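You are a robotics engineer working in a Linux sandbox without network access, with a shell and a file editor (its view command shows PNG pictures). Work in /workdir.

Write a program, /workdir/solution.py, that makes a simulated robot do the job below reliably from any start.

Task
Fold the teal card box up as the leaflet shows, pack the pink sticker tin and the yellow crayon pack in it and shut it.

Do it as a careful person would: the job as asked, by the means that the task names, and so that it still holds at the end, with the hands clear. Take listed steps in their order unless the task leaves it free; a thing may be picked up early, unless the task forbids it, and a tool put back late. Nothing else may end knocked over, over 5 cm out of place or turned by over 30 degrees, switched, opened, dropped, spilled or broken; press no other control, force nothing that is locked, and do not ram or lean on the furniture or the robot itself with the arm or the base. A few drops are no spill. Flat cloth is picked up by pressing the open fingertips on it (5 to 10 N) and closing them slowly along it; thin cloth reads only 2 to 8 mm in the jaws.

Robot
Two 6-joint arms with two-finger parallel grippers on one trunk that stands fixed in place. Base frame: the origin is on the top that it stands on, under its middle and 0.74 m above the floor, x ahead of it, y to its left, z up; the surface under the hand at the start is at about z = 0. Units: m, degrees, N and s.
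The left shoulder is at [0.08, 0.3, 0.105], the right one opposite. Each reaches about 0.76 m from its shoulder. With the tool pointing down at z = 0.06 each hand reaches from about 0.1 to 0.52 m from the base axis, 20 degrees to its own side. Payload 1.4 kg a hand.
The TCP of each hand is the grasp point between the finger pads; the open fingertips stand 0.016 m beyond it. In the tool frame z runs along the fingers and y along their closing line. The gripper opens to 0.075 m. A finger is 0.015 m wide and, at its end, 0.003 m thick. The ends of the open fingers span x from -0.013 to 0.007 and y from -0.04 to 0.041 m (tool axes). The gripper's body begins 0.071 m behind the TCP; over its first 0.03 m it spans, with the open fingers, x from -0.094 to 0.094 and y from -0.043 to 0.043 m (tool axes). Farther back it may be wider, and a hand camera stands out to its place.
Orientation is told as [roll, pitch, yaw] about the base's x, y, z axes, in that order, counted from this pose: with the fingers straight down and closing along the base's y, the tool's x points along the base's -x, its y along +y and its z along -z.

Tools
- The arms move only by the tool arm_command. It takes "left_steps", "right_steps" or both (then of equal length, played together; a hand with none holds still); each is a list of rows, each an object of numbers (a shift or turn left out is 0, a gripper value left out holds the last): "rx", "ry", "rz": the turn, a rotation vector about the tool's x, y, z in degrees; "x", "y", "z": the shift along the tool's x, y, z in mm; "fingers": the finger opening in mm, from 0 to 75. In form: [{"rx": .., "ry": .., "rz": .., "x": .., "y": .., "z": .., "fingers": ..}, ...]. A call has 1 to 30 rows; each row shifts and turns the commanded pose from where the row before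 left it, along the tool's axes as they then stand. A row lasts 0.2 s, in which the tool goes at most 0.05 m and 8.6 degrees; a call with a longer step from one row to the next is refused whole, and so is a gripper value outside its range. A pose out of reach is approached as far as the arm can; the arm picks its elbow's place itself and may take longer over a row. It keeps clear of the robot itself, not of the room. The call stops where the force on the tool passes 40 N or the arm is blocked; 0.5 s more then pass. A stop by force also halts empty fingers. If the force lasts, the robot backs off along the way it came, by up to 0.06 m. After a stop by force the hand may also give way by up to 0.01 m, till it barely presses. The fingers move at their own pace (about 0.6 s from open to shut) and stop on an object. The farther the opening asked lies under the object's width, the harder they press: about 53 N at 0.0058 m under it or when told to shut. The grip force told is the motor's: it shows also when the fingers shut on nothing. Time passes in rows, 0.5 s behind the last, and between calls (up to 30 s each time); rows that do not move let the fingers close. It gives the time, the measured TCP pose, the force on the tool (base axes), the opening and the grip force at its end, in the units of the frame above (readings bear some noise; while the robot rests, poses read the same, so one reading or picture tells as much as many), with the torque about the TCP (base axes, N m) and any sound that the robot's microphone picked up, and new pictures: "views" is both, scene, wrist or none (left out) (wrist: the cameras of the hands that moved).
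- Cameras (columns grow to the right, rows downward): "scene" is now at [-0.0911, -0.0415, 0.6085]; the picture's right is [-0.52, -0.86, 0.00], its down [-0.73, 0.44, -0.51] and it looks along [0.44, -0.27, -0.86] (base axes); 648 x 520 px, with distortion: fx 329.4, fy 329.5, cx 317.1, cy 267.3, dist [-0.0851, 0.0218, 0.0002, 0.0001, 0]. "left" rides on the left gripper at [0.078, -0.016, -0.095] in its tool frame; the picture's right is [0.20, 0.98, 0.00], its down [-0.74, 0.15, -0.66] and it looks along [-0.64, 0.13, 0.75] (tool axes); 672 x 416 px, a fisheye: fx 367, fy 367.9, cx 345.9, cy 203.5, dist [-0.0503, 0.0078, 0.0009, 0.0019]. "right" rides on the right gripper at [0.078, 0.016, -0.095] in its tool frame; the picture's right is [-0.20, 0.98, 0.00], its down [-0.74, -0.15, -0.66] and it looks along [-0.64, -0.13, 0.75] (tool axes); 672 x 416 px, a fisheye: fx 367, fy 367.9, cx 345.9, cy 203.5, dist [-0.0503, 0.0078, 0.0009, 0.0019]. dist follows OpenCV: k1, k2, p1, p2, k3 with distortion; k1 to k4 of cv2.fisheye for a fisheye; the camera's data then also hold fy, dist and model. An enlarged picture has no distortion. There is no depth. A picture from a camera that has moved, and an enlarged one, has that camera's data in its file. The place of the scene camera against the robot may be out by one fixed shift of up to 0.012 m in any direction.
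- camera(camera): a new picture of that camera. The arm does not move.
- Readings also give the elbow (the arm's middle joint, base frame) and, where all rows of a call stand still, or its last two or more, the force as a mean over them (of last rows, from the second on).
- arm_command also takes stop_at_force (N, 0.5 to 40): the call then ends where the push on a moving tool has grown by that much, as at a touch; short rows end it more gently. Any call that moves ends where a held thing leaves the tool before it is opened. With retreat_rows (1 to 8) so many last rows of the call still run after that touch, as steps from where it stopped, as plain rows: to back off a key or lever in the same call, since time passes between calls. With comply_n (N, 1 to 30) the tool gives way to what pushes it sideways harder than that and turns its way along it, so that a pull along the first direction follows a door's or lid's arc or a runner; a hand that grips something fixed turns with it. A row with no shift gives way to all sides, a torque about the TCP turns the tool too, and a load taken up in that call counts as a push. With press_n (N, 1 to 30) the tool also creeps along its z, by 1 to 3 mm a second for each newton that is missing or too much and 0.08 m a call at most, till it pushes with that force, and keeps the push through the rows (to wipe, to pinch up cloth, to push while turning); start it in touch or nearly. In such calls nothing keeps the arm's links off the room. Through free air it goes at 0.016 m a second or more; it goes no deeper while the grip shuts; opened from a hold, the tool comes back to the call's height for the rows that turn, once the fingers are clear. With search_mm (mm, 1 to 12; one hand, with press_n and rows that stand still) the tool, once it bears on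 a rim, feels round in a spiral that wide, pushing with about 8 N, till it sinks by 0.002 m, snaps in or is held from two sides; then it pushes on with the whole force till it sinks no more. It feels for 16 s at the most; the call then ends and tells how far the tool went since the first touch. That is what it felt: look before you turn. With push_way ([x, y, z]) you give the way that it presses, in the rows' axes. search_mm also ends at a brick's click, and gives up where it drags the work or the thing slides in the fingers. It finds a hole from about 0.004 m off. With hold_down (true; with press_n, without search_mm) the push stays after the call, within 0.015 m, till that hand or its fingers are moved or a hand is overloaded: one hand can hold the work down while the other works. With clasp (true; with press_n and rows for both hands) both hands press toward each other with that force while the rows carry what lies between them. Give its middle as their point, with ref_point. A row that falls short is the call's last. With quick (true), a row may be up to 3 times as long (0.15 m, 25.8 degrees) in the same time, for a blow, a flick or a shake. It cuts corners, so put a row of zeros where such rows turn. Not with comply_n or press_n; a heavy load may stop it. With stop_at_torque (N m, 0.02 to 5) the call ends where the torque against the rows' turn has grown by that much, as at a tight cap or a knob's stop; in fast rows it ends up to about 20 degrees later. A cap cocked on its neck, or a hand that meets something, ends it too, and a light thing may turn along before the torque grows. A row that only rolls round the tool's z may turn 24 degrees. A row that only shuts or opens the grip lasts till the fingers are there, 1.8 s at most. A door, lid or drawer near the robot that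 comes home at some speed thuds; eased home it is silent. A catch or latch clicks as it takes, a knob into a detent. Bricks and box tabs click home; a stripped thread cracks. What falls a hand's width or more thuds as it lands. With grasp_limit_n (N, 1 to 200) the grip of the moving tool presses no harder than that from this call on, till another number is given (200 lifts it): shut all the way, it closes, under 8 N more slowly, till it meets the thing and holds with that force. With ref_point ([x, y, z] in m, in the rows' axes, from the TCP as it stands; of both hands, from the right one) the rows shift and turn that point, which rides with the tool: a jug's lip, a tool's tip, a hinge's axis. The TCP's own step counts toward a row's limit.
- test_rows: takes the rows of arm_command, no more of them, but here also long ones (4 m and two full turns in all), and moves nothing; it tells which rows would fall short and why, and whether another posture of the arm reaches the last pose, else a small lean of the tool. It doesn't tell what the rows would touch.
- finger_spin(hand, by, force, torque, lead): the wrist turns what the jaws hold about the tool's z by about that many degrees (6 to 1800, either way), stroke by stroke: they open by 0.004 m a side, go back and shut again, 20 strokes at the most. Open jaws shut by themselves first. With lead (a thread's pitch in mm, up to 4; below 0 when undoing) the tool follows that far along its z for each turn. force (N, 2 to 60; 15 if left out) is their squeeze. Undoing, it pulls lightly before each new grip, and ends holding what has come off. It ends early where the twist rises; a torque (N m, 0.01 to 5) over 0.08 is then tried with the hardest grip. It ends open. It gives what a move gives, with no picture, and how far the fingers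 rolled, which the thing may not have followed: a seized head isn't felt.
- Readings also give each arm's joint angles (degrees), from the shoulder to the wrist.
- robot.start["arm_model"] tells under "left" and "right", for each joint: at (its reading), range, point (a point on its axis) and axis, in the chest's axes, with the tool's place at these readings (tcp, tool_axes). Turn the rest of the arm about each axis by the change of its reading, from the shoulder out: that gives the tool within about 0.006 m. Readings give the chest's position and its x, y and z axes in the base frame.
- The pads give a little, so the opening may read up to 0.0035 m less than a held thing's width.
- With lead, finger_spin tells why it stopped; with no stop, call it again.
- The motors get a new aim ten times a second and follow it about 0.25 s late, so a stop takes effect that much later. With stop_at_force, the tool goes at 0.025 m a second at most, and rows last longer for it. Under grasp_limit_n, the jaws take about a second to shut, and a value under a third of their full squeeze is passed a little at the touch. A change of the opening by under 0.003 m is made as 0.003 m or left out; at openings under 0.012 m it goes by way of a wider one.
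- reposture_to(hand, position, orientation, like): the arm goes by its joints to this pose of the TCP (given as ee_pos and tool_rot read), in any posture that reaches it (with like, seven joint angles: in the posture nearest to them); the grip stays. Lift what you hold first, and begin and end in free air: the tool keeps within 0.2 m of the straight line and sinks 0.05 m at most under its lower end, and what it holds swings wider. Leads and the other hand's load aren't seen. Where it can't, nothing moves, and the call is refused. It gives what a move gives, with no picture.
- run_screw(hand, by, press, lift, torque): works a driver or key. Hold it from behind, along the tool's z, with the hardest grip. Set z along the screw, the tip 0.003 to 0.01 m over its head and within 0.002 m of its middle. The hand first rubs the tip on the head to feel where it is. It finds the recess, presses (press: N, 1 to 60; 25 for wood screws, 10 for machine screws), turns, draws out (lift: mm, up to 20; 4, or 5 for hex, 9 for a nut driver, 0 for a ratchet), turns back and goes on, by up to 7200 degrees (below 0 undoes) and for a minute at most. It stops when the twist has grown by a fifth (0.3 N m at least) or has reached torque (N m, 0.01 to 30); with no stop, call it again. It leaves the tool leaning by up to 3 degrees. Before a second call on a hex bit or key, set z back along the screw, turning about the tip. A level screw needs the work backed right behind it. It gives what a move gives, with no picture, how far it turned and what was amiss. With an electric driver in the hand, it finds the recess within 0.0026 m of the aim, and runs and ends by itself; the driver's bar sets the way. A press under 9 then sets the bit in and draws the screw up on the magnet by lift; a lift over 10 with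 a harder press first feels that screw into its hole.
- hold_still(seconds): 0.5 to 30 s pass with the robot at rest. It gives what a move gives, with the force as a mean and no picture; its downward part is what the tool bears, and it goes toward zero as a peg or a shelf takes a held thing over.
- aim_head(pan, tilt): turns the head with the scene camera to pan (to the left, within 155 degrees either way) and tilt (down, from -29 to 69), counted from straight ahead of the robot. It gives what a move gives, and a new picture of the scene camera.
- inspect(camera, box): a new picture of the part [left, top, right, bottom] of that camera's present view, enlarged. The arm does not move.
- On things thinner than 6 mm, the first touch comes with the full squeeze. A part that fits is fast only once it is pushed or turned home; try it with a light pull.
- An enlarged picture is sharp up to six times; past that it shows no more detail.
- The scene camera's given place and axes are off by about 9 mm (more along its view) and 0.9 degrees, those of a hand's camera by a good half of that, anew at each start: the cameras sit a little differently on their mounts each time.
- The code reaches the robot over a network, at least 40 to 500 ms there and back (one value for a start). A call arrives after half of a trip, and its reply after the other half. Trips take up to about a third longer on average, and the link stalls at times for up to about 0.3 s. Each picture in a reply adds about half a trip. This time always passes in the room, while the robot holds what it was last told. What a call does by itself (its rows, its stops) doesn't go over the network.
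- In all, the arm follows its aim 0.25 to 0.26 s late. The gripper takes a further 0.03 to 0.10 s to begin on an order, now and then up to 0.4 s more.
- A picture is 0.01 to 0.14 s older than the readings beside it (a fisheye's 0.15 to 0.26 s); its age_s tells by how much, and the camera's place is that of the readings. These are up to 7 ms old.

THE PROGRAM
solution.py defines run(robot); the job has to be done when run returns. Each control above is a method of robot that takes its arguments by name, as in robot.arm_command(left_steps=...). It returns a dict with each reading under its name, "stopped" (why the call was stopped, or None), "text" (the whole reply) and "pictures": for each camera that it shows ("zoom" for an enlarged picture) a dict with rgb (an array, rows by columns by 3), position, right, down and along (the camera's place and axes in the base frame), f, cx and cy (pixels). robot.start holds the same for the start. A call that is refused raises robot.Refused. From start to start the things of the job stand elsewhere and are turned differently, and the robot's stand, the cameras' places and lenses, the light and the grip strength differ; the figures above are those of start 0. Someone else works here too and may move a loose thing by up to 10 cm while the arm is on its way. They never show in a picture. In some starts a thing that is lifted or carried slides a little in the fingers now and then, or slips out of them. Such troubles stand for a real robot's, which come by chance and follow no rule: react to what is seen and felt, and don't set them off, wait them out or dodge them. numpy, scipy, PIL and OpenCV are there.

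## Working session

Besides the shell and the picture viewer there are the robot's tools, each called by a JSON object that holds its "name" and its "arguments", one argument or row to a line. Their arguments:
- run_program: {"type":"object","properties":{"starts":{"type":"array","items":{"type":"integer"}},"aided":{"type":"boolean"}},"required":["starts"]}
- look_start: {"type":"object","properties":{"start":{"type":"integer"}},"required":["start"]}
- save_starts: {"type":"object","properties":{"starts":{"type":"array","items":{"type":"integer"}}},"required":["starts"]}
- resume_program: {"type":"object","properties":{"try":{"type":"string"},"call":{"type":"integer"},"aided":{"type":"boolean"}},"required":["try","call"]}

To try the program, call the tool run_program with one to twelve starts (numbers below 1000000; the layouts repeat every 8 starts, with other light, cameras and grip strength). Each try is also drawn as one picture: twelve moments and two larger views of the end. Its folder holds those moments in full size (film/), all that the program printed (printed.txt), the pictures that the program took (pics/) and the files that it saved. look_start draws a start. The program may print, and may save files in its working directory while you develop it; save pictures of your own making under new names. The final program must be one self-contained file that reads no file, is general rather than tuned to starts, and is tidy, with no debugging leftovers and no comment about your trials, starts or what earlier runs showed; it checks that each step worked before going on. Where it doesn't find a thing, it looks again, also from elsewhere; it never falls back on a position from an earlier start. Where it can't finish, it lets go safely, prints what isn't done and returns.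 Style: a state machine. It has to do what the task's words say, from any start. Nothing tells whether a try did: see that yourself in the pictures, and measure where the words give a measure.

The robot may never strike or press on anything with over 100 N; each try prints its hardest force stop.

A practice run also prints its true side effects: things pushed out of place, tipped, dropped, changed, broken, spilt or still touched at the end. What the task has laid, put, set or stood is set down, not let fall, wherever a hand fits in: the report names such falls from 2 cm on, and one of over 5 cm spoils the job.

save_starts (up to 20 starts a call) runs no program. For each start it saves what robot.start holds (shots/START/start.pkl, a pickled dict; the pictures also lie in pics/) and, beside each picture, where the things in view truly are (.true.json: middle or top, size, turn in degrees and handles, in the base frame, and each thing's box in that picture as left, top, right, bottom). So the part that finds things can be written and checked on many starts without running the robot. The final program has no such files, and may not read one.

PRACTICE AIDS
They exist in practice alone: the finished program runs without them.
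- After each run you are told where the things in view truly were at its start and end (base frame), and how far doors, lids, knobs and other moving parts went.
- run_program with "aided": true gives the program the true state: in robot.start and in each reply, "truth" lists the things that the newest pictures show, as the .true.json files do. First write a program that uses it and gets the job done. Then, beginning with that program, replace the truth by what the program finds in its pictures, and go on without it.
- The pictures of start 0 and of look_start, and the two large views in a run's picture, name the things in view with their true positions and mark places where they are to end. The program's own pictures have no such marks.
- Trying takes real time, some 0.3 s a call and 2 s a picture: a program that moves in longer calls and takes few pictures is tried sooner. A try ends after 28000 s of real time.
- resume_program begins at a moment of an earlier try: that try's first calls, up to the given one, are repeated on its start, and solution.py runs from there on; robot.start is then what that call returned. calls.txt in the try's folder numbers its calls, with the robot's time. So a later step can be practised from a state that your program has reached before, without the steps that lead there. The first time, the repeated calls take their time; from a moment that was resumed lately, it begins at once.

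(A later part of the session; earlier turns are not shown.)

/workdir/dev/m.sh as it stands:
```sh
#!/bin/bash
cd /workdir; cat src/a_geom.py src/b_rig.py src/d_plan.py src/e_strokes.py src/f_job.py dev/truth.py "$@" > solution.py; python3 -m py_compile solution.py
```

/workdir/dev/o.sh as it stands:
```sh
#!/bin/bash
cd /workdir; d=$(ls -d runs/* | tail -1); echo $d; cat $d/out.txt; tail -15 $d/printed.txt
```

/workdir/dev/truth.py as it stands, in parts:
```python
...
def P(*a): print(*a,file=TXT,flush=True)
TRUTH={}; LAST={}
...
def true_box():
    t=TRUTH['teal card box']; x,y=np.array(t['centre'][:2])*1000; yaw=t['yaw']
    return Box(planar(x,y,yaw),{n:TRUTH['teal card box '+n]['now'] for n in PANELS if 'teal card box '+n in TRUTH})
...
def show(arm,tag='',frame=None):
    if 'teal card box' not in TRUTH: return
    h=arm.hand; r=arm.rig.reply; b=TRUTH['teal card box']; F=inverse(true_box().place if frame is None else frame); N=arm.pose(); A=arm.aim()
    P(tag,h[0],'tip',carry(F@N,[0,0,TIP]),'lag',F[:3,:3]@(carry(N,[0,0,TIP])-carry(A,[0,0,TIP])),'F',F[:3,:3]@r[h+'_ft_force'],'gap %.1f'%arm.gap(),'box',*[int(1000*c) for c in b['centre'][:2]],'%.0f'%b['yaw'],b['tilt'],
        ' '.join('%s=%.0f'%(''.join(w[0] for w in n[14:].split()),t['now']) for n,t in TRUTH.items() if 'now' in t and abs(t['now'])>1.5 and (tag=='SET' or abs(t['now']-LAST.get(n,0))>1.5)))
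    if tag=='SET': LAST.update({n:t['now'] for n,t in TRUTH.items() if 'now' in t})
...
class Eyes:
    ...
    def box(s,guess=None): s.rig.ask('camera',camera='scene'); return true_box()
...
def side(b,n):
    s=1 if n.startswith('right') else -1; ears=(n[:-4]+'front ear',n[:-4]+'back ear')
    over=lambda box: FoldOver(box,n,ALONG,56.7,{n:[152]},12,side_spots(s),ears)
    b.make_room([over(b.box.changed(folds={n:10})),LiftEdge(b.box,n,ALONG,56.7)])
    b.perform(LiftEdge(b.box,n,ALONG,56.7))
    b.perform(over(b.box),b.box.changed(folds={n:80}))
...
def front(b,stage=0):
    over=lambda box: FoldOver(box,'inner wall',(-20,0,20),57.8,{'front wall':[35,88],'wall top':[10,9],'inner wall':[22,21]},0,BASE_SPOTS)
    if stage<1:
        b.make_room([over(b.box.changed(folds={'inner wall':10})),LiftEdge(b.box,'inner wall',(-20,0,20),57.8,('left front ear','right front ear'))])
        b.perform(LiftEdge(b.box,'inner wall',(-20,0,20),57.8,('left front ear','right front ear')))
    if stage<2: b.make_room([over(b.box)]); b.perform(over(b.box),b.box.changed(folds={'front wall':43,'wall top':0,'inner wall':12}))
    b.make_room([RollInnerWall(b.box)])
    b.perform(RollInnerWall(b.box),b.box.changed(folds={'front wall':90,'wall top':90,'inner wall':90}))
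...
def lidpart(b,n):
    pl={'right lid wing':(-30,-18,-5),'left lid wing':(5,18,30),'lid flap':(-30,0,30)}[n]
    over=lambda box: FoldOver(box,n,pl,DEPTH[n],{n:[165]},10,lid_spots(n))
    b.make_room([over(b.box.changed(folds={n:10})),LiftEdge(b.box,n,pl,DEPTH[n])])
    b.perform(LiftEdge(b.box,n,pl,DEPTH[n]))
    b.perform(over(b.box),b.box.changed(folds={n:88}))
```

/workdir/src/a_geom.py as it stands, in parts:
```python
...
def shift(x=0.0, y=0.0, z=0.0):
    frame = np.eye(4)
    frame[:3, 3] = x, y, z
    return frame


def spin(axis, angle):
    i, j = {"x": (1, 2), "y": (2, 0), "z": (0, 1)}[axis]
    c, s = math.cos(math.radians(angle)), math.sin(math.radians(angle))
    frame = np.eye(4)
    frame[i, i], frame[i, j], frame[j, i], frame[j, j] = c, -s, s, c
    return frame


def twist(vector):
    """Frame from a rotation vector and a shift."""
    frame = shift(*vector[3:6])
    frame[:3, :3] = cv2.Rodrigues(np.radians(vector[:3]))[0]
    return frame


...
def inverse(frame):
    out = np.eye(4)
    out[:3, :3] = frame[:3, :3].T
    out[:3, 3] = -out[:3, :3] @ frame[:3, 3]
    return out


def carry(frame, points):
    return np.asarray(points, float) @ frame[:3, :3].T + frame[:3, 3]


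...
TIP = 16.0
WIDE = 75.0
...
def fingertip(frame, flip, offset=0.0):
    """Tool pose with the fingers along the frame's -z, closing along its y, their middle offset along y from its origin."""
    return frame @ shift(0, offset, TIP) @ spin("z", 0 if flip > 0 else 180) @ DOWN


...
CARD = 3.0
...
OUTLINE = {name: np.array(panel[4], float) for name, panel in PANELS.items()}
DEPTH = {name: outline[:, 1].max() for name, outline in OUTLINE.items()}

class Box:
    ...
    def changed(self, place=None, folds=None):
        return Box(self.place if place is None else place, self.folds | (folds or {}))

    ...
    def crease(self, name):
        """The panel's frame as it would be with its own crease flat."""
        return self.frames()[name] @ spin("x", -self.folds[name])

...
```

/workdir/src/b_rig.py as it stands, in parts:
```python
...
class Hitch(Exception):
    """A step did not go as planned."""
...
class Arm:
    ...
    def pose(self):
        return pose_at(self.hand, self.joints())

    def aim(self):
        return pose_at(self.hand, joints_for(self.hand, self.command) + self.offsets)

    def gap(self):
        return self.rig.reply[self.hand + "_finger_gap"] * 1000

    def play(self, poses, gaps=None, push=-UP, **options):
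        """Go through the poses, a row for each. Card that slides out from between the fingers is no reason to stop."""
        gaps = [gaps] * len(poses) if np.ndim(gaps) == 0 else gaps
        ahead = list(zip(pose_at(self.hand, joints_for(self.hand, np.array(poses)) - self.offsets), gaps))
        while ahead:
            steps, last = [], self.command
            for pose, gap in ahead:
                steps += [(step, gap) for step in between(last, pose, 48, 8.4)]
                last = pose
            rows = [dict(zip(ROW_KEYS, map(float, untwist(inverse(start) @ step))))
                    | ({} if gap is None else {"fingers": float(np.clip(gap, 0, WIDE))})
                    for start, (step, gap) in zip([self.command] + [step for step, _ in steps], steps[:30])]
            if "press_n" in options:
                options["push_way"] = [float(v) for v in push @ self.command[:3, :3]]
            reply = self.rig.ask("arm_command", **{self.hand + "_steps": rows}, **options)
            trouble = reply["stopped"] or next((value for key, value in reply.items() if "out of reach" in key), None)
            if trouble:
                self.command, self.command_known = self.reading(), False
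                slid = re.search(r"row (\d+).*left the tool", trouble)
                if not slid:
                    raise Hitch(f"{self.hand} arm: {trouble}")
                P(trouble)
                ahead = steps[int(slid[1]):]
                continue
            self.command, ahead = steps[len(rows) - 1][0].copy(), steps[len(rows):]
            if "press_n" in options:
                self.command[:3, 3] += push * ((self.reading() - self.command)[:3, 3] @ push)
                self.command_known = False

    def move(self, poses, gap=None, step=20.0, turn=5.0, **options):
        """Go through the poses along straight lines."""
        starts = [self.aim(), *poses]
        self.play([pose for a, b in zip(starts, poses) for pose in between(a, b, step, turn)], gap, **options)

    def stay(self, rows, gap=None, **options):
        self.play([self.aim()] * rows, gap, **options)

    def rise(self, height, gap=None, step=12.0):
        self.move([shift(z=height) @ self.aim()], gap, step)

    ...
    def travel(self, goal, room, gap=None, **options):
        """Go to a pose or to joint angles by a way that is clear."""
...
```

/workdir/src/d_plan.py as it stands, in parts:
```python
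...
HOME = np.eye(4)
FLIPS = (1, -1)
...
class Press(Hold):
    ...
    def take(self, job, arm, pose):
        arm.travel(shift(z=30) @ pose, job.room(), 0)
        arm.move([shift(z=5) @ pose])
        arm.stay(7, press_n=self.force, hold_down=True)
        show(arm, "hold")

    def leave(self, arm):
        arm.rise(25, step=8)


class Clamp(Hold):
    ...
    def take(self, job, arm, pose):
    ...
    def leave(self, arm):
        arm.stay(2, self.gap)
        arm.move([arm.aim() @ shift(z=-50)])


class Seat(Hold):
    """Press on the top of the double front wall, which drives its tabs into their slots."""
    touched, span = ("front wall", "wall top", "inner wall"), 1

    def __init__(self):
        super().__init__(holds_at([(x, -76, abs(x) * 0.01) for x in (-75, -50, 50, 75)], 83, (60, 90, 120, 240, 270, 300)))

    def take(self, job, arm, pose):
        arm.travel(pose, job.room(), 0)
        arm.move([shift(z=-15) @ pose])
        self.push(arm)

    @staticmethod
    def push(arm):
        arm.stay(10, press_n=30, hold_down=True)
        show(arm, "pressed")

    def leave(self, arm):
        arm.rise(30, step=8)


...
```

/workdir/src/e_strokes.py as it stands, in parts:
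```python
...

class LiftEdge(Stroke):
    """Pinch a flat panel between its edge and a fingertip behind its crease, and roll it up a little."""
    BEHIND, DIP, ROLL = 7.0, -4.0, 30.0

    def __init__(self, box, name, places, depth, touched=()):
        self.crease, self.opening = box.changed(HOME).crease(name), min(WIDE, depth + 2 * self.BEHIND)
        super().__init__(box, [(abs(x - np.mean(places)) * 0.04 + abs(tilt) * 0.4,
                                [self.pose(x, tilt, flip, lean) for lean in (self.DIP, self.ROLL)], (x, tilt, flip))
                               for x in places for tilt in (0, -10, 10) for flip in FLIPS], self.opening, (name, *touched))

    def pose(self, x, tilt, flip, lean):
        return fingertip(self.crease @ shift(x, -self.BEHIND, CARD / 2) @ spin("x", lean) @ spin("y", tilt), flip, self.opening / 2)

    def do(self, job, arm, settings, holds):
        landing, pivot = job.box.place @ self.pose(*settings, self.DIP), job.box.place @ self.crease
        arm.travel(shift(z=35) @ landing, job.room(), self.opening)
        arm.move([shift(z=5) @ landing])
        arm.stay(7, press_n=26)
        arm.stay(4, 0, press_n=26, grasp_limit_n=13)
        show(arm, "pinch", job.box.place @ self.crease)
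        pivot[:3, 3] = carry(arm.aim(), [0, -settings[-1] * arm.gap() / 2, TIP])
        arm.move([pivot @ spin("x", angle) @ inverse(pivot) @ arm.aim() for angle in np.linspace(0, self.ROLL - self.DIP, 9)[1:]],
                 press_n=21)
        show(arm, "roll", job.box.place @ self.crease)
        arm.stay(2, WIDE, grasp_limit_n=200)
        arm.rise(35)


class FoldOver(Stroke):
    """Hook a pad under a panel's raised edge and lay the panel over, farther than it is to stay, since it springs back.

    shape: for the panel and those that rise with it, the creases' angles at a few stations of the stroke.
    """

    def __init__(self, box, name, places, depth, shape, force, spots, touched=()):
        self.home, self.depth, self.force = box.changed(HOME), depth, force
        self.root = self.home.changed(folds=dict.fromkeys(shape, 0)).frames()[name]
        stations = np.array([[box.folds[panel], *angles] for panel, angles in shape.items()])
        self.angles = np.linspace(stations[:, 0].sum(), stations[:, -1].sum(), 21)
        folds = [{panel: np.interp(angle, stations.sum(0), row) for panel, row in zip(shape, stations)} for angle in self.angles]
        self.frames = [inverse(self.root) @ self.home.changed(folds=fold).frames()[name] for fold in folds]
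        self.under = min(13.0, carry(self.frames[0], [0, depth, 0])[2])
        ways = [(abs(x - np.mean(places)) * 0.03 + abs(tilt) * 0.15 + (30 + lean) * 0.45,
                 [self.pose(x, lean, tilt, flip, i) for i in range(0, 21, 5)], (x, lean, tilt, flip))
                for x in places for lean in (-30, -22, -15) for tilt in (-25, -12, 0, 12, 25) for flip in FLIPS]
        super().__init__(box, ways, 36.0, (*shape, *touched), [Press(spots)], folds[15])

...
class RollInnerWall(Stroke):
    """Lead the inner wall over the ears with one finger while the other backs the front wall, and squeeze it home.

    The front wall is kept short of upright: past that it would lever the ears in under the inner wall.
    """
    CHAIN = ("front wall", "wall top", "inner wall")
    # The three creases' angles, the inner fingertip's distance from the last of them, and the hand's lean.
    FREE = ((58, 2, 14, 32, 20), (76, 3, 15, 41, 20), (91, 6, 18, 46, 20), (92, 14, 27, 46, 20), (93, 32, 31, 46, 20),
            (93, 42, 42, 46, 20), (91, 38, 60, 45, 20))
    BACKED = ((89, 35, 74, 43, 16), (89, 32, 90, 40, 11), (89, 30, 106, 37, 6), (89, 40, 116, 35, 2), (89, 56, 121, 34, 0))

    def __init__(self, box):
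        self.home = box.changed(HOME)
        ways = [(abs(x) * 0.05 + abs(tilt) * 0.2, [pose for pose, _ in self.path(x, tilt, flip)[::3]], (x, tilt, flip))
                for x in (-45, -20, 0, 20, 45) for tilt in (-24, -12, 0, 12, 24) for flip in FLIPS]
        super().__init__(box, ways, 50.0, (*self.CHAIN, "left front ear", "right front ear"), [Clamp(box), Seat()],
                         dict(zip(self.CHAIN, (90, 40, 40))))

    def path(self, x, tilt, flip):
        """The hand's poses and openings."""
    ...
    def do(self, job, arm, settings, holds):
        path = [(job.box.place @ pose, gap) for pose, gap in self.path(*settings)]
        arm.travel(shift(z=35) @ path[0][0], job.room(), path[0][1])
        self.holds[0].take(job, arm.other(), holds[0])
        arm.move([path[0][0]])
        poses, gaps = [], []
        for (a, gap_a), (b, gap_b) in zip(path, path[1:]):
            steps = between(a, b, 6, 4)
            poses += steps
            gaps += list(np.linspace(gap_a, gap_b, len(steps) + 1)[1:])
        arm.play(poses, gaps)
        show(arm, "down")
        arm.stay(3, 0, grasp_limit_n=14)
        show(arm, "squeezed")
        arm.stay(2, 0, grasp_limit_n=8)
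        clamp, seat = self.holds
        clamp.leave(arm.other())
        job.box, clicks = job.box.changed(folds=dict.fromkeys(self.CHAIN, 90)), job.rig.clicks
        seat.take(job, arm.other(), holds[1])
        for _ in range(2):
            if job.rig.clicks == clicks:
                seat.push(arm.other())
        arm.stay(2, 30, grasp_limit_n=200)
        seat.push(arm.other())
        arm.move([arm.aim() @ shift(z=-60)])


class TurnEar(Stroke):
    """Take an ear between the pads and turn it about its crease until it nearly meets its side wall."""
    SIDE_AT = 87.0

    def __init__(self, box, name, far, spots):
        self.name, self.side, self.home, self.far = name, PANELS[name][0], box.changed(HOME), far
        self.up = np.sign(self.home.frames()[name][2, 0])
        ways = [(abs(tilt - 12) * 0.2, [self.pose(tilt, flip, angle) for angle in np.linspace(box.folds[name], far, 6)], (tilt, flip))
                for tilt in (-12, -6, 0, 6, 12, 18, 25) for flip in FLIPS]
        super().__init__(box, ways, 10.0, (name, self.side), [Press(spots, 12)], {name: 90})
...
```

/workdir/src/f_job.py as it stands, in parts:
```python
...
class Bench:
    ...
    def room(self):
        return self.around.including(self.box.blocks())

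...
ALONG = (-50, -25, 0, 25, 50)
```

{"name": "resume_program", "arguments": {
  "try": "031_start6",
  "call": 292,
  "aided": true
}}

```text
start 6: the program ran to its end; ended at 910 s after 124 calls; force stops 0; side effects: mail box left side is still touched; picture: runs/041_start6/film.png
truly, at the start (base frame, m): teal card box middle [0.214, -0.122, 0.002], turned 1.0 degrees; pink sticker tin middle [0.169, -0.439, 0.009], turned 30.0 degrees; teal card box inside top [0.214, -0.12, 0.003], turned 1.0 degrees; yellow crayon pack middle [0.328, -0.404, 0.008], turned 32.0 degrees; teal card box right lid wing middle [0.321, 0.099, 0.002], turned to 0.0 degrees (shut 90.0, open 0.0); teal card box lid flap middle [0.211, 0.196, 0.002], turned to 0.0 degrees (shut 90.0, open 0.0); teal card box lid middle [0.212, 0.095, 0.002], turned to 0.0 degrees (shut 90.0, open 0.0); teal card box right back ear middle [0.334, -0.013, 0.002], turned to 0.0 degrees (shut 90.0, open 0.0); card box leaflet middle [0.515, -0.027, 0.133], turned -98.0 degrees; teal card box left lid wing middle [0.102, 0.097, 0.002], turned to 0.0 degrees (shut 90.0, open 0.0); teal card box back wall middle [0.213, -0.011, 0.002], turned to -0.0 degrees (shut 90.0, open 0.0); teal card box inner wall middle [0.216, -0.297, 0.002], turned to -0.0 degrees (shut 90.0, open 0.0); teal card box wall top middle [0.216, -0.265, 0.002], turned to -0.0 degrees (shut 90.0, open 0.0); teal card box left front ear middle [0.095, -0.231, 0.002], turned to -0.0 degrees (shut 90.0, open 0.0); teal card box right side middle [0.335, -0.12, 0.002], turned to -0.0 degrees (shut 90.0, open 0.0); teal card box front wall middle [0.215, -0.232, 0.002], turned to -0.0 degrees (shut 90.0, open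 0.0)
truly, at the end (base frame, m): teal card box middle [0.164, -0.033, 0.002], turned -40.0 degrees; pink sticker tin middle [0.169, -0.439, 0.009], turned 30.0 degrees; teal card box inside top [0.165, -0.032, 0.003], turned -40.0 degrees; yellow crayon pack middle [0.328, -0.404, 0.008], turned 32.0 degrees; teal card box left lid wing middle [0.221, 0.206, 0.002], turned to 0.2 degrees (shut 90.0, open 0.0); teal card box lid flap middle [0.35, 0.19, 0.026], turned to 95.7 degrees (shut 90.0, open 0.0); teal card box lid middle [0.303, 0.133, 0.002], turned to 0.0 degrees (shut 90.0, open 0.0); teal card box wall top middle [0.088, -0.125, 0.049], turned to 37.6 degrees (shut 90.0, open 0.0); teal card box inner wall middle [0.105, -0.104, 0.063], turned to 70.6 degrees (shut 90.0, open 0.0); teal card box right side middle [0.238, -0.095, 0.03], turned to 80.5 degrees (shut 90.0, open 0.0); teal card box front wall middle [0.1, -0.11, 0.024], turned to 49.8 degrees (shut 90.0, open 0.0); teal card box left back ear middle [0.167, 0.072, 0.033], turned to 81.2 degrees (shut 90.0, open 0.0); teal card box back wall middle [0.235, 0.052, 0.002], turned to -0.0 degrees (shut 90.0, open 0.0); teal card box right lid wing middle [0.389, 0.065, 0.002], turned to 0.2 degrees (shut 90.0, open 0.0); teal card box left front ear middle [0.062, -0.054, 0.033], turned to 82.4 degrees (shut 90.0, open 0.0); teal card box right back ear middle [0.268, -0.014, 0.035], turned to 84.0 degrees (shut 90.0, open 0.0)
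truly, parts that move: teal card box right lid wing turns from 90 (shut) to 0 (open) degrees: 0 at the start, 0 to 0.3 on the way, 0.2 at the end; teal card box lid flap turns from 90 (shut) to 0 (open) degrees: 0 at the start, 0 to 172 on the way, 95.7 at the end; teal card box lid turns from 90 (shut) to 0 (open) degrees: 0 at the start, -0.3 to 0.1 on the way, 0 at the end; teal card box right back ear turns from 90 (shut) to 0 (open) degrees: 0 at the start, 0 to 84 on the way, 84 at the end; teal card box left lid wing turns from 90 (shut) to 0 (open) degrees: 0 at the start, -0.2 to 0.3 on the way, 0.2 at the end; teal card box back wall turns from 90 (shut) to 0 (open) degrees: -0 at the start, -1.4 to 0.1 on the way, -0 at the end; teal card box inner wall turns from 90 (shut) to 0 (open) degrees: -0 at the start, -0 to 122.6 on the way, 70.6 at the end; teal card box wall top turns from 90 (shut) to 0 (open) degrees: -0 at the start, -0 to 70.2 on the way, 37.6 at the end
```

```bash
cd /workdir; dev/o.sh | cut -c1-220 | grep -v '^  *[~^]*$' | head -70
```

```text
runs/041_start6
SET l tip [-80.5 317.4 239.1] lag [0. 0. 0.] F [ 0.3  0.2 -0.8] gap 0.0 box 282 80 -7 0 lbe=82 rbe=84 ls=82 iw=12 rs=78 fw=48
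-- RollInnerWall 11.4 right (-45, -24, 1) [array([90.4, 20. , 33.5]), array([ 75., -76.,  83.])] call 1
hold l tip [81.7 21.1 35.7] lag [-2.4  0.4  0. ] F [-0.8  0.6 11.8] gap 2.0 box 288 80 -8 0 rs=91 lfe=82 rfe=88
down r tip [-48.3 -72.8  40.3] lag [ 1.1  7.9 10.7] F [-2.7 -3.1 23.7] gap 25.8 box 288 81 -8 0 ls=83 iw=111 wt=24 rs=92 fw=90 lfe=90 rfe=90
squeezed r tip [-47.8 -73.6  40.6] lag [ 1.7  7.2 11. ] F [-3.4 -2.6 22.2] gap 25.2 box 288 81 -8 0 ls=84 iw=110 wt=32 rs=92 fw=89 lfe=90 rfe=90
pressed l tip [ 68.1 -75.2  55.3] lag [-2.2  0.2 -0.1] F [-0.9  1.7 27. ] gap 0.0 box 288 80 -8 1 ls=87 iw=121 wt=47 rs=87 fw=90 lfe=90 rfe=90
pressed l tip [ 68.2 -73.6  52.7] lag [-2.   1.8 -0.1] F [-3.9  4.  28.7] gap 0.0 box 288 80 -8 1 ls=88 iw=108 wt=70 rs=88 fw=90 lfe=90 rfe=90
pressed l tip [ 68.1 -73.6  52.6] lag [-2.1  1.7 -0. ] F [-2.2  3.1 31.3] gap 0.0 box 288 80 -8 1 ls=88 iw=108 wt=70 rs=88 fw=90 lfe=90 rfe=90
pressed l tip [ 67.5 -74.1  52.5] lag [-1.7  1.4 -0.1] F [-4.3  2.9 30.8] gap 0.0 box 289 80 -8 1 ls=88 iw=108 wt=70 rs=88 fw=90 lfe=90 rfe=90
SET r tip [  19.2 -485.8  238.2] lag [-0.3  0.5 -0.3] F [-1.5  0.1 -2.3] gap 29.6 box 289 80 -8 0 lbe=82 rbe=84 ls=84 iw=73 wt=38 rs=82 fw=52 lfe=83 rfe=82
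MOVE to [269.  40.  22.] 12.895572809000086
-- Carry 20.0 left  [] call 30
gripped l tip [-103.     0.6   33.1] lag [ 0.  -0.2 -0.2] F [ 1.7 -1.7  1.2] gap 2.4 box 297 78 -8 0 
SET l tip [ 96.2 355.8 238.4] lag [ 0.7  0.1 -0.1] F [ 0.2 -0.9  1.3] gap 36.4 box 279 38 21 0 lbe=82 rbe=84 ls=84 iw=72 wt=38 rs=82 fw=51 lfe=82 rfe=82
-- LiftEdge 20.0 left (-18, 0, 1) [] call 38
pinch l tip [-20.2  25.9  -3.6] lag [-2.2  1.7  0.1] F [ 4.1 -1.  23.2] gap 39.8 box 282 41 20 0 
roll l tip [-21.2  28.6   6.5] lag [-3.1  7.   0.4] F [-0.9 -5.   9.5] gap 7.1 box 294 52 19 0 
SET l tip [ 90.9 351.8 238.7] lag [-0.2  0.   0.2] F [-0.9  0.4 -2.1] gap 75.1 box 288 44 22 0 lbe=81 rbe=84 ls=83 iw=72 wt=38 rs=81 fw=50 lfe=82 rfe=82
-- FoldOver 15.8 left (-30, -30, -12, -1) [array([-60., 220.,   3.])] call 48
hold r tip [-63.5 221.    3.3] lag [-3.5  1.  -0.1] F [-0.3 -4.1 17. ] gap 0.0 box 288 44 22 0 
error -0.5102128730316906
over l tip [-29.2 -52.9  12.1] lag [ 0.8 -1.4 -2.8] F [-0.1  0.6  0.1] gap 36.0 box 288 44 22 0 
press l tip [-29.1 -53.    7.1] lag [ 0.9 -1.3  0.1] F [-2.4 -0.5  5.8] gap 36.0 box 288 44 22 0 
SET l tip [ 90.6 350.1 239. ] lag [-0.4 -1.7  0.5] F [0.8 0.4 1.8] gap 36.0 box 288 44 22 0 lbe=81 rbe=84 ls=83 iw=72 wt=38 rs=81 fw=50 lfe=82 rfe=82
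MOVE to [148. -36. -38.] 9.205096900680578
-- Carry 16.2 left  [] call 64
gripped l tip [93.5 -0.7 32.8] lag [ 1.5 -0.3 -0.3] F [-2.   0.9  0.9] gap 2.4 box 292 46 22 0 
SET l tip [-203.4  390.4  240.1] lag [1.3 0.5 1.7] F [1.4 0.  0.3] gap 35.4 box 162 -29 -38 0 lbe=81 rbe=84 ls=86 iw=71 wt=38 rs=81 fw=50 lfe=84 rfe=82
-- LiftEdge 20.0 left (18, 0, 1) [] call 72
pinch l tip [16.  42.5 -0.3] lag [-2.  18.1  1.2] F [ 4.8  5.  25.8] gap 19.4 box 162 -31 -38 0 
roll l tip [15.2 36.3 -0.3] lag [-2.7 13.1  1. ] F [ 2.9 -3.2 13.6] gap 0.0 box 162 -31 -38 0 
SET l tip [-223.   387.6  238.8] lag [-0.2 -0.3  0.3] F [ 0.  -0.5 -1.5] gap 74.5 box 162 -36 -40 0 lbe=81 rbe=84 ls=84 iw=71 wt=38 rs=81 fw=50 lfe=82 rfe=82
-- FoldOver 18.6 left (30, -30, 0, 1) [array([ 60., 180.,   3.])] call 82
hold r tip [ 59.2 178.5   0.4] lag [-0.8 -1.5 -0. ] F [-0.5 -0.  18.9] gap 0.0 box 162 -36 -40 0 
error 5.065960048774723
over l tip [ 29.7 -50.5  20.1] lag [-0.3  1.1 -0.4] F [ 0.   2.1 -0.3] gap 35.4 box 162 -37 -40 0 
press l tip [ 29.5 -50.4   4.9] lag [-0.4  1.   0.1] F [ 2.9  5.1 20.2] gap 35.4 box 162 -37 -40 0 
SET l tip [-221.7  390.7  239. ] lag [1.7 2.1 0.6] F [-0.1 -1.1 -1.6] gap 35.4 box 162 -37 -40 0 lbe=81 rbe=84 ls=84 iw=71 wt=38 rs=81 fw=50 lfe=82 rfe=82
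-- LiftEdge 18.8 left (-30, 0, 1) [] call 98
pinch l tip [-31.5  28.1  -5.3] lag [-1.4  2.9  0. ] F [ 2.1  1.7 23.5] gap 49.3 box 165 -32 -40 0 
roll l tip [-32.7  26.2  10.4] lag [-2.5  4.2  0.5] F [ 0.7 -9.4 28.1] gap 46.9 box 165 -31 -40 0 lf=35
SET l tip [-222.7  384.1  238.3] lag [-0.3 -0.2 -0.2] F [ 1.  -0.4 -1.6] gap 75.1 box 164 -33 -40 0 lf=11 lbe=81 rbe=84 ls=85 iw=71 wt=38 rs=80 fw=50 lfe=83 rfe=82
-- FoldOver 12.3 left (0, -30, -12, 1) [array([-45., 175.,   3.])] call 108
hold r tip [-44.2 173.8   2.1] lag [ 1.5 -1.9  0. ] F [-0.2 -5.4 19.5] gap 0.0 box 164 -34 -40 0 
error -1.519211975177285
over l tip [  5.6 -47.3  11.8] lag [ 5.6  6.1 -2.6] F [0.9 4.3 4. ] gap 36.0 box 164 -33 -40 0 lf=166
press l tip [  5.3 -48.4   8.1] lag [ 5.3  5.1 -0.4] F [ 1.   4.1 11. ] gap 36.0 box 164 -33 -40 0 lf=172
SET l tip [-221.   385.3  238.5] lag [ 1.4  1.  -0. ] F [ 0.8 -0.5 -1.1] gap 36.0 box 164 -33 -40 0 lf=96 lbe=81 rbe=84 ls=84 iw=71 wt=38 rs=80 fw=50 lfe=82 rfe=82
```

```bash
cd /workdir; cat > /tmp/x.py <<'E'
def trial(b,n,pl,dip,pinch,press):
    b.box=true_box(); s=LiftEdge(b.box,n,pl,DEPTH[n]); arm=b.rig.arms['left']; st=(pl[0],0,1)
    C=b.box.place@s.crease; landing=b.box.place@s.pose(*st,dip)
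    arm.travel(shift(z=20)@landing,b.room(),s.opening); arm.move([shift(z=5)@landing]); arm.stay(7,press_n=press)
    r=b.rig.reply; T=C[:3,0]@r['left_ft_torque']; z=carry(inverse(C)@arm.pose(),[0,0,TIP]); lean=np.degrees(np.arctan2((inverse(C)@arm.pose())[1,2],-(inverse(C)@arm.pose())[2,2]))
    arm.stay(4,0,press_n=press,grasp_limit_n=pinch); g=arm.gap(); y=carry(inverse(C)@arm.pose(),[0,0,TIP])[1]-z[1]; gf=b.rig.reply['left_gripper_force']
    pivot=C.copy(); pivot[:3,3]=carry(arm.aim(),[0,-st[-1]*arm.gap()/2,TIP])
    arm.move([pivot@spin('x',a)@inverse(pivot)@arm.aim() for a in np.linspace(0,11-dip,5)[1:]],press_n=21)
    P('dip %d pinch %d press %d: T %.2f lean %.1f z %.1f | gap %.1f dy %.1f gf %.0f | gap %.1f angle %.1f moved'%(dip,pinch,press,T,lean,z[2],g,y,gf,arm.gap(),TRUTH['teal card box '+n]['now']),(inverse(C)@true_box().place@s.crease)[:2,3])
    arm.stay(2,WIDE,grasp_limit_n=200); arm.rise(25)
def main(b):
    for pinch in 13,8:
        for dip in -8,-6,-4,-2,0,2: trial(b,'right lid wing',(-18,),dip,pinch,26)
    for dip in -6,-3,0: trial(b,'right lid wing',(-18,),dip,5,18)
E
dev/m.sh /tmp/x.py; sed -n '329,331p' runs/041_start6/calls.txt
```

```text
329 696.1 s arm_command
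330 696.1 s camera
331 700.8 s arm_command
```

{"name": "resume_program", "arguments": {
  "try": "041_start6",
  "call": 329,
  "aided": true
}}

```text
start 6: the program ran to its end; ended at 927 s after 121 calls; force stops 0; side effects: none; picture: runs/042_start6/film.png
truly, at the start (base frame, m): teal card box middle [0.214, -0.122, 0.002], turned 1.0 degrees; pink sticker tin middle [0.169, -0.439, 0.009], turned 30.0 degrees; teal card box inside top [0.214, -0.12, 0.003], turned 1.0 degrees; yellow crayon pack middle [0.328, -0.404, 0.008], turned 32.0 degrees; teal card box right lid wing middle [0.321, 0.099, 0.002], turned to 0.0 degrees (shut 90.0, open 0.0); teal card box lid flap middle [0.211, 0.196, 0.002], turned to 0.0 degrees (shut 90.0, open 0.0); teal card box lid middle [0.212, 0.095, 0.002], turned to 0.0 degrees (shut 90.0, open 0.0); teal card box right back ear middle [0.334, -0.013, 0.002], turned to 0.0 degrees (shut 90.0, open 0.0); card box leaflet middle [0.515, -0.027, 0.133], turned -98.0 degrees; teal card box left lid wing middle [0.102, 0.097, 0.002], turned to 0.0 degrees (shut 90.0, open 0.0); teal card box back wall middle [0.213, -0.011, 0.002], turned to -0.0 degrees (shut 90.0, open 0.0); teal card box inner wall middle [0.216, -0.297, 0.002], turned to -0.0 degrees (shut 90.0, open 0.0); teal card box wall top middle [0.216, -0.265, 0.002], turned to -0.0 degrees (shut 90.0, open 0.0); teal card box left front ear middle [0.095, -0.231, 0.002], turned to -0.0 degrees (shut 90.0, open 0.0); teal card box right side middle [0.335, -0.12, 0.002], turned to -0.0 degrees (shut 90.0, open 0.0); teal card box front wall middle [0.215, -0.232, 0.002], turned to -0.0 degrees (shut 90.0, open 0.0)
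truly, at the end (base frame, m): teal card box middle [0.3, 0.067, 0.002], turned 28.0 degrees; pink sticker tin middle [0.169, -0.439, 0.009], turned 30.0 degrees; teal card box inside top [0.3, 0.069, 0.003], turned 28.0 degrees; yellow crayon pack middle [0.328, -0.404, 0.008], turned 32.0 degrees; teal card box right lid wing middle [0.292, 0.312, 0.002], turned to 1.4 degrees (shut 90.0, open 0.0); teal card box lid middle [0.198, 0.257, 0.002], turned to 0.0 degrees (shut 90.0, open 0.0); teal card box right back ear middle [0.321, 0.171, 0.035], turned to 84.0 degrees (shut 90.0, open 0.0); teal card box lid flap middle [0.15, 0.346, 0.002], turned to 0.2 degrees (shut 90.0, open 0.0); teal card box back wall middle [0.248, 0.165, 0.002], turned to -0.1 degrees (shut 90.0, open 0.0); teal card box right side middle [0.385, 0.113, 0.03], turned to 80.5 degrees (shut 90.0, open 0.0); teal card box left lid wing middle [0.1, 0.208, 0.002], turned to 0.3 degrees (shut 90.0, open 0.0); teal card box left back ear middle [0.203, 0.108, 0.034], turned to 81.2 degrees (shut 90.0, open 0.0); teal card box left side middle [0.217, 0.022, 0.03], turned to 82.9 degrees (shut 90.0, open 0.0); teal card box right front ear middle [0.399, 0.026, 0.035], turned to 80.7 degrees (shut 90.0, open 0.0); teal card box inner wall middle [0.345, -0.014, 0.062], turned to 72.0 degrees (shut 90.0, open 0.0); teal card box front wall middle [0.348, -0.021, 0.024], turned to 49.6 degrees (shut 90.0, open 0.0)
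truly, parts that move: teal card box right lid wing turns from 90 (shut) to 0 (open) degrees: 0 at the start, -0.1 to 13.7 on the way, 1.4 at the end; teal card box lid flap turns from 90 (shut) to 0 (open) degrees: 0 at the start, 0 to 0.3 on the way, 0.2 at the end; teal card box lid turns from 90 (shut) to 0 (open) degrees: 0 at the start, -0.3 to 0.1 on the way, 0 at the end; teal card box right back ear turns from 90 (shut) to 0 (open) degrees: 0 at the start, 0 to 84 on the way, 84 at the end; teal card box left lid wing turns from 90 (shut) to 0 (open) degrees: 0 at the start, 0 to 0.3 on the way, 0.3 at the end; teal card box back wall turns from 90 (shut) to 0 (open) degrees: -0 at the start, -1.4 to 0.1 on the way, -0.1 at the end; teal card box inner wall turns from 90 (shut) to 0 (open) degrees: -0 at the start, -0 to 122.6 on the way, 72 at the end; teal card box wall top turns from 90 (shut) to 0 (open) degrees: -0 at the start, -0 to 70.2 on the way, 38.1 at the end
```

```bash
cd /workdir; dev/o.sh | cut -c1-220 | grep -v '^  *[~^]*$' | head -70
```

```text
runs/042_start6
SET l tip [ 96.1 355.7 238.5] lag [0. 0. 0.] F [ 0.9 -1.   0. ] gap 36.4 box 279 38 21 0 rbe=84 lbe=82 wt=38 lfe=82 iw=72 rs=82 fw=51 ls=84
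dip -8 pinch 13 press 26: T 0.61 lean -7.8 z -1.5 | gap 19.7 dy 9.3 gf 15 | gap 6.1 angle -0.1 moved [-2.1  2.9]
dip -6 pinch 13 press 26: T 0.62 lean -6.0 z -2.7 | gap 29.2 dy 6.1 gf 15 | gap 13.3 angle -0.0 moved [-0.4  6.8]
dip -4 pinch 13 press 26: T 0.62 lean -3.8 z -3.4 | gap 41.8 dy 2.7 gf 10 | gap 16.7 angle 0.1 moved [-3.2 10.3]
dip -2 pinch 13 press 26: T -0.60 lean -2.4 z -3.8 | gap 49.3 dy -2.6 gf 10 | gap 49.0 angle 13.7 moved [-0.1  2.2]
dip 0 pinch 13 press 26: T -0.94 lean -0.3 z -2.6 | gap 48.3 dy -5.8 gf 14 | gap 47.9 angle 11.5 moved [-0.  0.]
dip 2 pinch 13 press 26: T -1.05 lean 1.7 z -1.1 | gap 48.6 dy -5.7 gf 16 | gap 7.5 angle 1.1 moved [-5.4 10.1]
dip -8 pinch 8 press 26: T 0.68 lean -7.8 z -1.8 | gap 19.0 dy 8.8 gf 7 | gap 0.0 angle -0.1 moved [-2.   5.3]
dip -6 pinch 8 press 26: T 0.66 lean -6.0 z -2.8 | gap 29.9 dy 6.4 gf 7 | gap 17.3 angle 0.0 moved [0.6 6.4]
dip -4 pinch 8 press 26: T 0.66 lean -4.2 z -3.7 | gap 47.9 dy 3.9 gf 6 | gap 23.5 angle 0.1 moved [-0.7  8.3]
dip -2 pinch 8 press 26: T -0.97 lean -2.3 z -3.6 | gap 55.1 dy -0.6 gf 5 | gap 30.9 angle 0.4 moved [-1.8  3.1]
dip 0 pinch 8 press 26: T -0.98 lean -0.5 z -2.7 | gap 50.3 dy -5.2 gf 7 | gap 37.7 angle 1.1 moved [-0.9  2.7]
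dip 2 pinch 8 press 26: T -1.02 lean 1.5 z -1.3 | gap 49.3 dy -5.5 gf 8 | gap 30.6 angle 0.7 moved [-1.8  3.1]
dip -6 pinch 5 press 18: T 0.51 lean -5.5 z -0.7 | gap 29.9 dy 4.5 gf 4 | gap 17.0 angle -0.0 moved [-1.8  3.1]
dip -3 pinch 5 press 18: T 0.47 lean -3.0 z -1.8 | gap 51.0 dy 0.4 gf 4 | gap 29.6 angle 0.1 moved [-1.7  3.2]
dip 0 pinch 5 press 18: T -0.71 lean 0.3 z -0.3 | gap 48.6 dy -6.0 gf 6 | gap 19.4 angle 1.5 moved [-3.   7.2]
```

```bash
cd /workdir; python3 - <<'E'
s=open('src/e_strokes.py').read()
a=s.index('class LiftEdge'); b=s.index('class FoldOver')
s=s[:a]+'''class LiftEdge(Stroke):
    """Pinch a flat panel between its edge and a fingertip behind its crease, and roll it up a little."""
    BEHIND, DIP, ROLL, PUSH = 9.0, -3.0, 30.0, 26

    def __init__(self, box, name, places, touched=()):
        self.depth = np.interp(places[0], *OUTLINE[name][np.argsort(OUTLINE[name][:, 0], kind="stable")].T) if 0 else EDGE[name]
        self.crease = box.changed(HOME).crease(name)
        self.opening = min(WIDE, self.depth + 17)
        super().__init__(box, [(abs(x - np.mean(places)) * 0.04 + abs(tilt) * 0.4,
                                [self.pose(x, tilt, flip, lean) for lean in (self.DIP, self.ROLL)], (x, tilt, flip))
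                               for x in places for tilt in (0, -10, 10) for flip in FLIPS], self.opening, (name, *touched))

    def pose(self, x, tilt, flip, lean):
        return fingertip(self.crease @ shift(x, -self.BEHIND, CARD / 2) @ spin("x", lean) @ spin("y", tilt), flip, self.opening / 2)

    def level(self, arm, axis):
        """Lean the pressed hand until its load has just passed to the finger on the card, the other still by the table."""
        def lean(angle):
            pivot = shift(*carry(arm.aim(), [0, 0, TIP]))
            arm.play([pivot @ twist(np.r_[axis * angle, 0, 0, 0]) @ inverse(pivot) @ arm.aim()] * 3, press_n=self.PUSH)
            P("lean", angle, round(arm.torque() @ axis, 2))

        def on_card():
            return arm.torque() @ axis < -0.25

        for step, wanted in (-1.5, False), (1.0, True):
            for _ in range(9):
                if on_card() == wanted:
                    break
                lean(step)

    def do(self, job, arm, settings, holds):
        landing, pivot = job.box.place @ self.pose(*settings, self.DIP), job.box.place @ self.crease
        arm.travel(shift(z=35) @ landing, job.room(), self.opening)
        arm.move([shift(z=5) @ landing])
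        arm.stay(7, press_n=self.PUSH)
        self.level(arm, pivot[:3, 0])
        arm.stay(4, 0, press_n=self.PUSH, grasp_limit_n=14)
        show(arm, "pinch", job.box.place @ self.crease)
        pivot[:3, 3] = carry(arm.aim(), [0, -settings[-1] * arm.gap() / 2, TIP])
        arm.move([pivot @ spin("x", angle) @ inverse(pivot) @ arm.aim() for angle in np.linspace(0, self.ROLL - self.DIP, 9)[1:]],
                 press_n=21)
        show(arm, "roll", job.box.place @ self.crease)
        arm.stay(2, WIDE, grasp_limit_n=200)
        arm.rise(35)


'''.replace('np.interp(places[0], *OUTLINE[name][np.argsort(OUTLINE[name][:, 0], kind="stable")].T) if 0 else ','')+s[b:]
s=s.replace("def __init__(self, box, name, places, depth, shape, force, spots, touched=()):\n        self.home, self.depth, self.force = box.changed(HOME), depth, force","def __init__(self, box, name, places, shape, force, spots, touched=()):\n        self.home, self.depth, self.force = box.changed(HOME), EDGE[name], force").replace("[0, depth, 0]","[0, self.depth, 0]")
a=s.index('        show(arm, "down")'); b=s.index('class TurnEar')
s=s[:a]+'''        show(arm, "down")
        arm.play([shift(z=5) @ arm.aim()] * 6, 0, grasp_limit_n=40)
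        show(arm, "squeezed")
        if arm.gap() > 12:
            raise Hitch("the inner wall has not gone down")
        clamp, seat, other = *self.holds, arm.other()
        clamp.leave(other)
        job.box, clicks = job.box.changed(folds=dict.fromkeys(self.CHAIN, 90)), job.rig.clicks
        seat.take(job, other, holds[1])
        for _ in range(3):
            seat.push(other, 20)
            arm.stay(2, 0, grasp_limit_n=8)
            for _ in range(2):
                if job.rig.clicks == clicks:
                    seat.push(other, 30)
            if job.rig.clicks > clicks:
                break
            seat.push(other, 6)
            arm.stay(3, 0, grasp_limit_n=200)
        arm.stay(2, 30, grasp_limit_n=200)
        seat.push(other, 30)
        arm.move([arm.aim() @ shift(z=-60)])


'''+s[b:]
open('src/e_strokes.py','w').write(s)
s=open('src/d_plan.py').read()
s=s.replace('''        self.push(arm)

    @staticmethod
    def push(arm):
        arm.stay(10, press_n=30, hold_down=True)''','''
    @staticmethod
    def push(arm, force):
        arm.stay(9, press_n=force, hold_down=True)''')
open('src/d_plan.py','w').write(s)
s=open('src/a_geom.py').read()
s=s.replace("DEPTH = {name: outline[:, 1].max() for name, outline in OUTLINE.items()}","EDGE = {name: outline[:, 1].max() for name, outline in OUTLINE.items()} | {\"inner wall\": 57.8}")
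open('src/a_geom.py','w').write(s)
s=open('src/b_rig.py').read()
s=s.replace('''    def play(self''','''    def torque(self):
        return np.array(self.rig.reply[self.hand + "_ft_torque"])

    def play(self''',1)
open('src/b_rig.py','w').write(s)
s=open('dev/truth.py').read()
s=s.replace(",ALONG,56.7",",ALONG").replace(",(-20,0,20),57.8",",(-20,0,20)").replace(",pl,DEPTH[n]",",pl")
open('dev/truth.py','w').write(s)
E
cat > /tmp/x.py <<'E'
def main(b):
    front(b,2)
    for n in 'right lid wing','left lid wing','lid flap': lidpart(b,n)
E
dev/m.sh /tmp/x.py
```

```text
(no output)
```

{"name": "resume_program", "arguments": {
  "try": "031_start6",
  "call": 292,
  "aided": true
}}

```text
start 6: the program ran to its end; ended at 634 s after 12 calls; force stops 0; side effects: mail box front is still touched; mail box inner is still touched; mail box right side is still touched; picture: runs/043_start6/film.png
truly, at the start (base frame, m): teal card box middle [0.214, -0.122, 0.002], turned 1.0 degrees; pink sticker tin middle [0.169, -0.439, 0.009], turned 30.0 degrees; teal card box inside top [0.214, -0.12, 0.003], turned 1.0 degrees; yellow crayon pack middle [0.328, -0.404, 0.008], turned 32.0 degrees; teal card box right lid wing middle [0.321, 0.099, 0.002], turned to 0.0 degrees (shut 90.0, open 0.0); teal card box lid flap middle [0.211, 0.196, 0.002], turned to 0.0 degrees (shut 90.0, open 0.0); teal card box lid middle [0.212, 0.095, 0.002], turned to 0.0 degrees (shut 90.0, open 0.0); teal card box right back ear middle [0.334, -0.013, 0.002], turned to 0.0 degrees (shut 90.0, open 0.0); card box leaflet middle [0.515, -0.027, 0.133], turned -98.0 degrees; teal card box left lid wing middle [0.102, 0.097, 0.002], turned to 0.0 degrees (shut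 90.0, open 0.0); teal card box back wall middle [0.213, -0.011, 0.002], turned to -0.0 degrees (shut 90.0, open 0.0); teal card box inner wall middle [0.216, -0.297, 0.002], turned to -0.0 degrees (shut 90.0, open 0.0); teal card box wall top middle [0.216, -0.265, 0.002], turned to -0.0 degrees (shut 90.0, open 0.0); teal card box left front ear middle [0.095, -0.231, 0.002], turned to -0.0 degrees (shut 90.0, open 0.0); teal card box right side middle [0.335, -0.12, 0.002], turned to -0.0 degrees (shut 90.0, open 0.0); teal card box front wall middle [0.215, -0.232, 0.002], turned to -0.0 degrees (shut 90.0, open 0.0)
truly, at the end (base frame, m): teal card box middle [0.287, 0.081, 0.002], turned -8.0 degrees; pink sticker tin middle [0.169, -0.439, 0.009], turned 30.0 degrees; teal card box inside top [0.287, 0.082, 0.003], turned -8.0 degrees; yellow crayon pack middle [0.328, -0.404, 0.008], turned 32.0 degrees; teal card box right side middle [0.377, 0.068, 0.031], turned to 91.2 degrees (shut 90.0, open 0.0); teal card box left front ear middle [0.212, 0.012, 0.033], turned to 89.5 degrees (shut 90.0, open 0.0); teal card box wall top middle [0.276, 0.001, 0.063], turned to 32.1 degrees (shut 90.0, open 0.0); teal card box inner wall middle [0.279, 0.019, 0.042], turned to 114.1 degrees (shut 90.0, open 0.0); teal card box front wall middle [0.276, 0.0, 0.031], turned to 89.4 degrees (shut 90.0, open 0.0); teal card box right back ear middle [0.359, 0.153, 0.03], turned to 84.0 degrees (shut 90.0, open 0.0); teal card box left side middle [0.194, 0.094, 0.031], turned to 84.9 degrees (shut 90.0, open 0.0); teal card box back wall middle [0.302, 0.191, 0.002], turned to 0.1 degrees (shut 90.0, open 0.0); teal card box left back ear middle [0.234, 0.171, 0.033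], turned to 81.6 degrees (shut 90.0, open 0.0); card box leaflet middle [0.515, -0.027, 0.133], turned -98.0 degrees; teal card box right lid wing middle [0.425, 0.284, 0.002], turned to 0.3 degrees (shut 90.0, open 0.0); teal card box lid middle [0.317, 0.295, 0.002], turned to -0.1 degrees (shut 90.0, open 0.0)
truly, parts that move: teal card box right lid wing turns from 90 (shut) to 0 (open) degrees: 0 at the start, 0 to 0.3 on the way, 0.3 at the end; teal card box lid flap turns from 90 (shut) to 0 (open) degrees: 0 at the start, 0 to 0 on the way, 0 at the end; teal card box lid turns from 90 (shut) to 0 (open) degrees: 0 at the start, -0.1 to 0 on the way, -0.1 at the end; teal card box right back ear turns from 90 (shut) to 0 (open) degrees: 0 at the start, 0 to 84 on the way, 84 at the end; teal card box left lid wing turns from 90 (shut) to 0 (open) degrees: 0 at the start, 0 to 0.2 on the way, 0.2 at the end; teal card box back wall turns from 90 (shut) to 0 (open) degrees: -0 at the start, -0 to 0.1 on the way, 0.1 at the end; teal card box inner wall turns from 90 (shut) to 0 (open) degrees: -0 at the start, -0 to 114.1 on the way, 114.1 at the end; teal card box wall top turns from 90 (shut) to 0 (open) degrees: -0 at the start, -0 to 39.2 on the way, 32.1 at the end
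```

```bash
cd /workdir; dev/o.sh | cut -c1-190 | grep -v '^  *[~^]*$' | head -70
```

```text
runs/043_start6
SET l tip [-80.5 317.4 239.1] lag [0. 0. 0.] F [ 0.3  0.2 -0.8] gap 0.0 box 282 80 -7 0 lbe=82 rbe=84 ls=82 iw=12 rs=78 fw=48
-- RollInnerWall 11.4 right (-45, -24, 1) [array([90.4, 20. , 33.5]), array([ 75., -76.,  83.])] call 1
hold l tip [82.  19.9 34.6] lag [-3.4  0.5  0.1] F [-2.2  1.5  9.3] gap 2.0 box 287 80 -7 0 rs=91 lfe=82 rfe=88
down r tip [-47.2 -72.6  39.7] lag [ 1.2  8.  10.1] F [-3.4 -3.  23.5] gap 26.5 box 287 81 -8 0 ls=83 iw=112 wt=24 rs=91 fw=90 lfe=90 rfe=90
squeezed r tip [-46.7 -74.8  42.5] lag [1.7 5.9 7.9] F [-2.7  0.1 19.1] gap 20.7 box 287 81 -8 0 ls=85 iw=114 wt=32 rs=91 fw=89 lfe=90 rfe=90
Traceback (most recent call last):
  File "solution.py", line 1035, in run
    try: main(begin(robot))
  File "solution.py", line 1085, in main
    front(b,2)
  File "solution.py", line 1056, in front
    b.perform(RollInnerWall(b.box),b.box.changed(folds={'front wall':90,'wall top':90,'inner wall':90}))
  File "solution.py", line 924, in perform
    stroke.do(self, arm, settings, holds)
  File "solution.py", line 793, in do
    raise Hitch("the inner wall has not gone down")
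<run_path>.Hitch: the inner wall has not gone down
```

```bash
cd /workdir; python3 - <<'E'
s=open('src/e_strokes.py').read()
s=s.replace("(91, 6, 18, 46, 20), (92, 14, 27, 46, 20), (93, 32, 31, 46, 20),\n            (93, 42, 42, 46, 20), (91, 38, 60, 45, 20))","(91, 6, 18, 46, 20), (92, 14, 27, 46, 20), (93, 32, 31, 46, 20),\n            (93, 42, 42, 47, 20), (92, 38, 60, 48, 18))")
s=s.replace("BACKED = ((89, 35, 74, 43, 16), (89, 32, 90, 40, 11), (89, 30, 106, 37, 6), (89, 40, 116, 35, 2), (89, 56, 121, 34, 0))","BACKED = ((90, 35, 74, 49, 14), (90, 32, 90, 49, 9), (90, 30, 106, 48, 4), (90, 36, 116, 46, 0))")
s=s.replace('''        arm.play([shift(z=5) @ arm.aim()] * 6, 0, grasp_limit_n=40)
        show(arm, "squeezed")
        if arm.gap() > 12:
            raise Hitch("the inner wall has not gone down")
''','''        arm.play([shift(*job.box.place[:3, 1] * (5 - path[-1][1] / 2)) @ arm.aim()] * 6, 0, grasp_limit_n=40)
        show(arm, "squeezed")
''')
s=s.replace('''            seat.push(other, 20)
''','''            seat.push(other, 20)
            if arm.gap() > 12:
                raise Hitch("the inner wall has not gone down")
''')
s=s.replace("[::3]], (x, tilt, flip))","[2::3]], (x, tilt, flip))")
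open('src/e_strokes.py','w').write(s)
E
dev/m.sh /tmp/x.py
```

```text
(no output)
```

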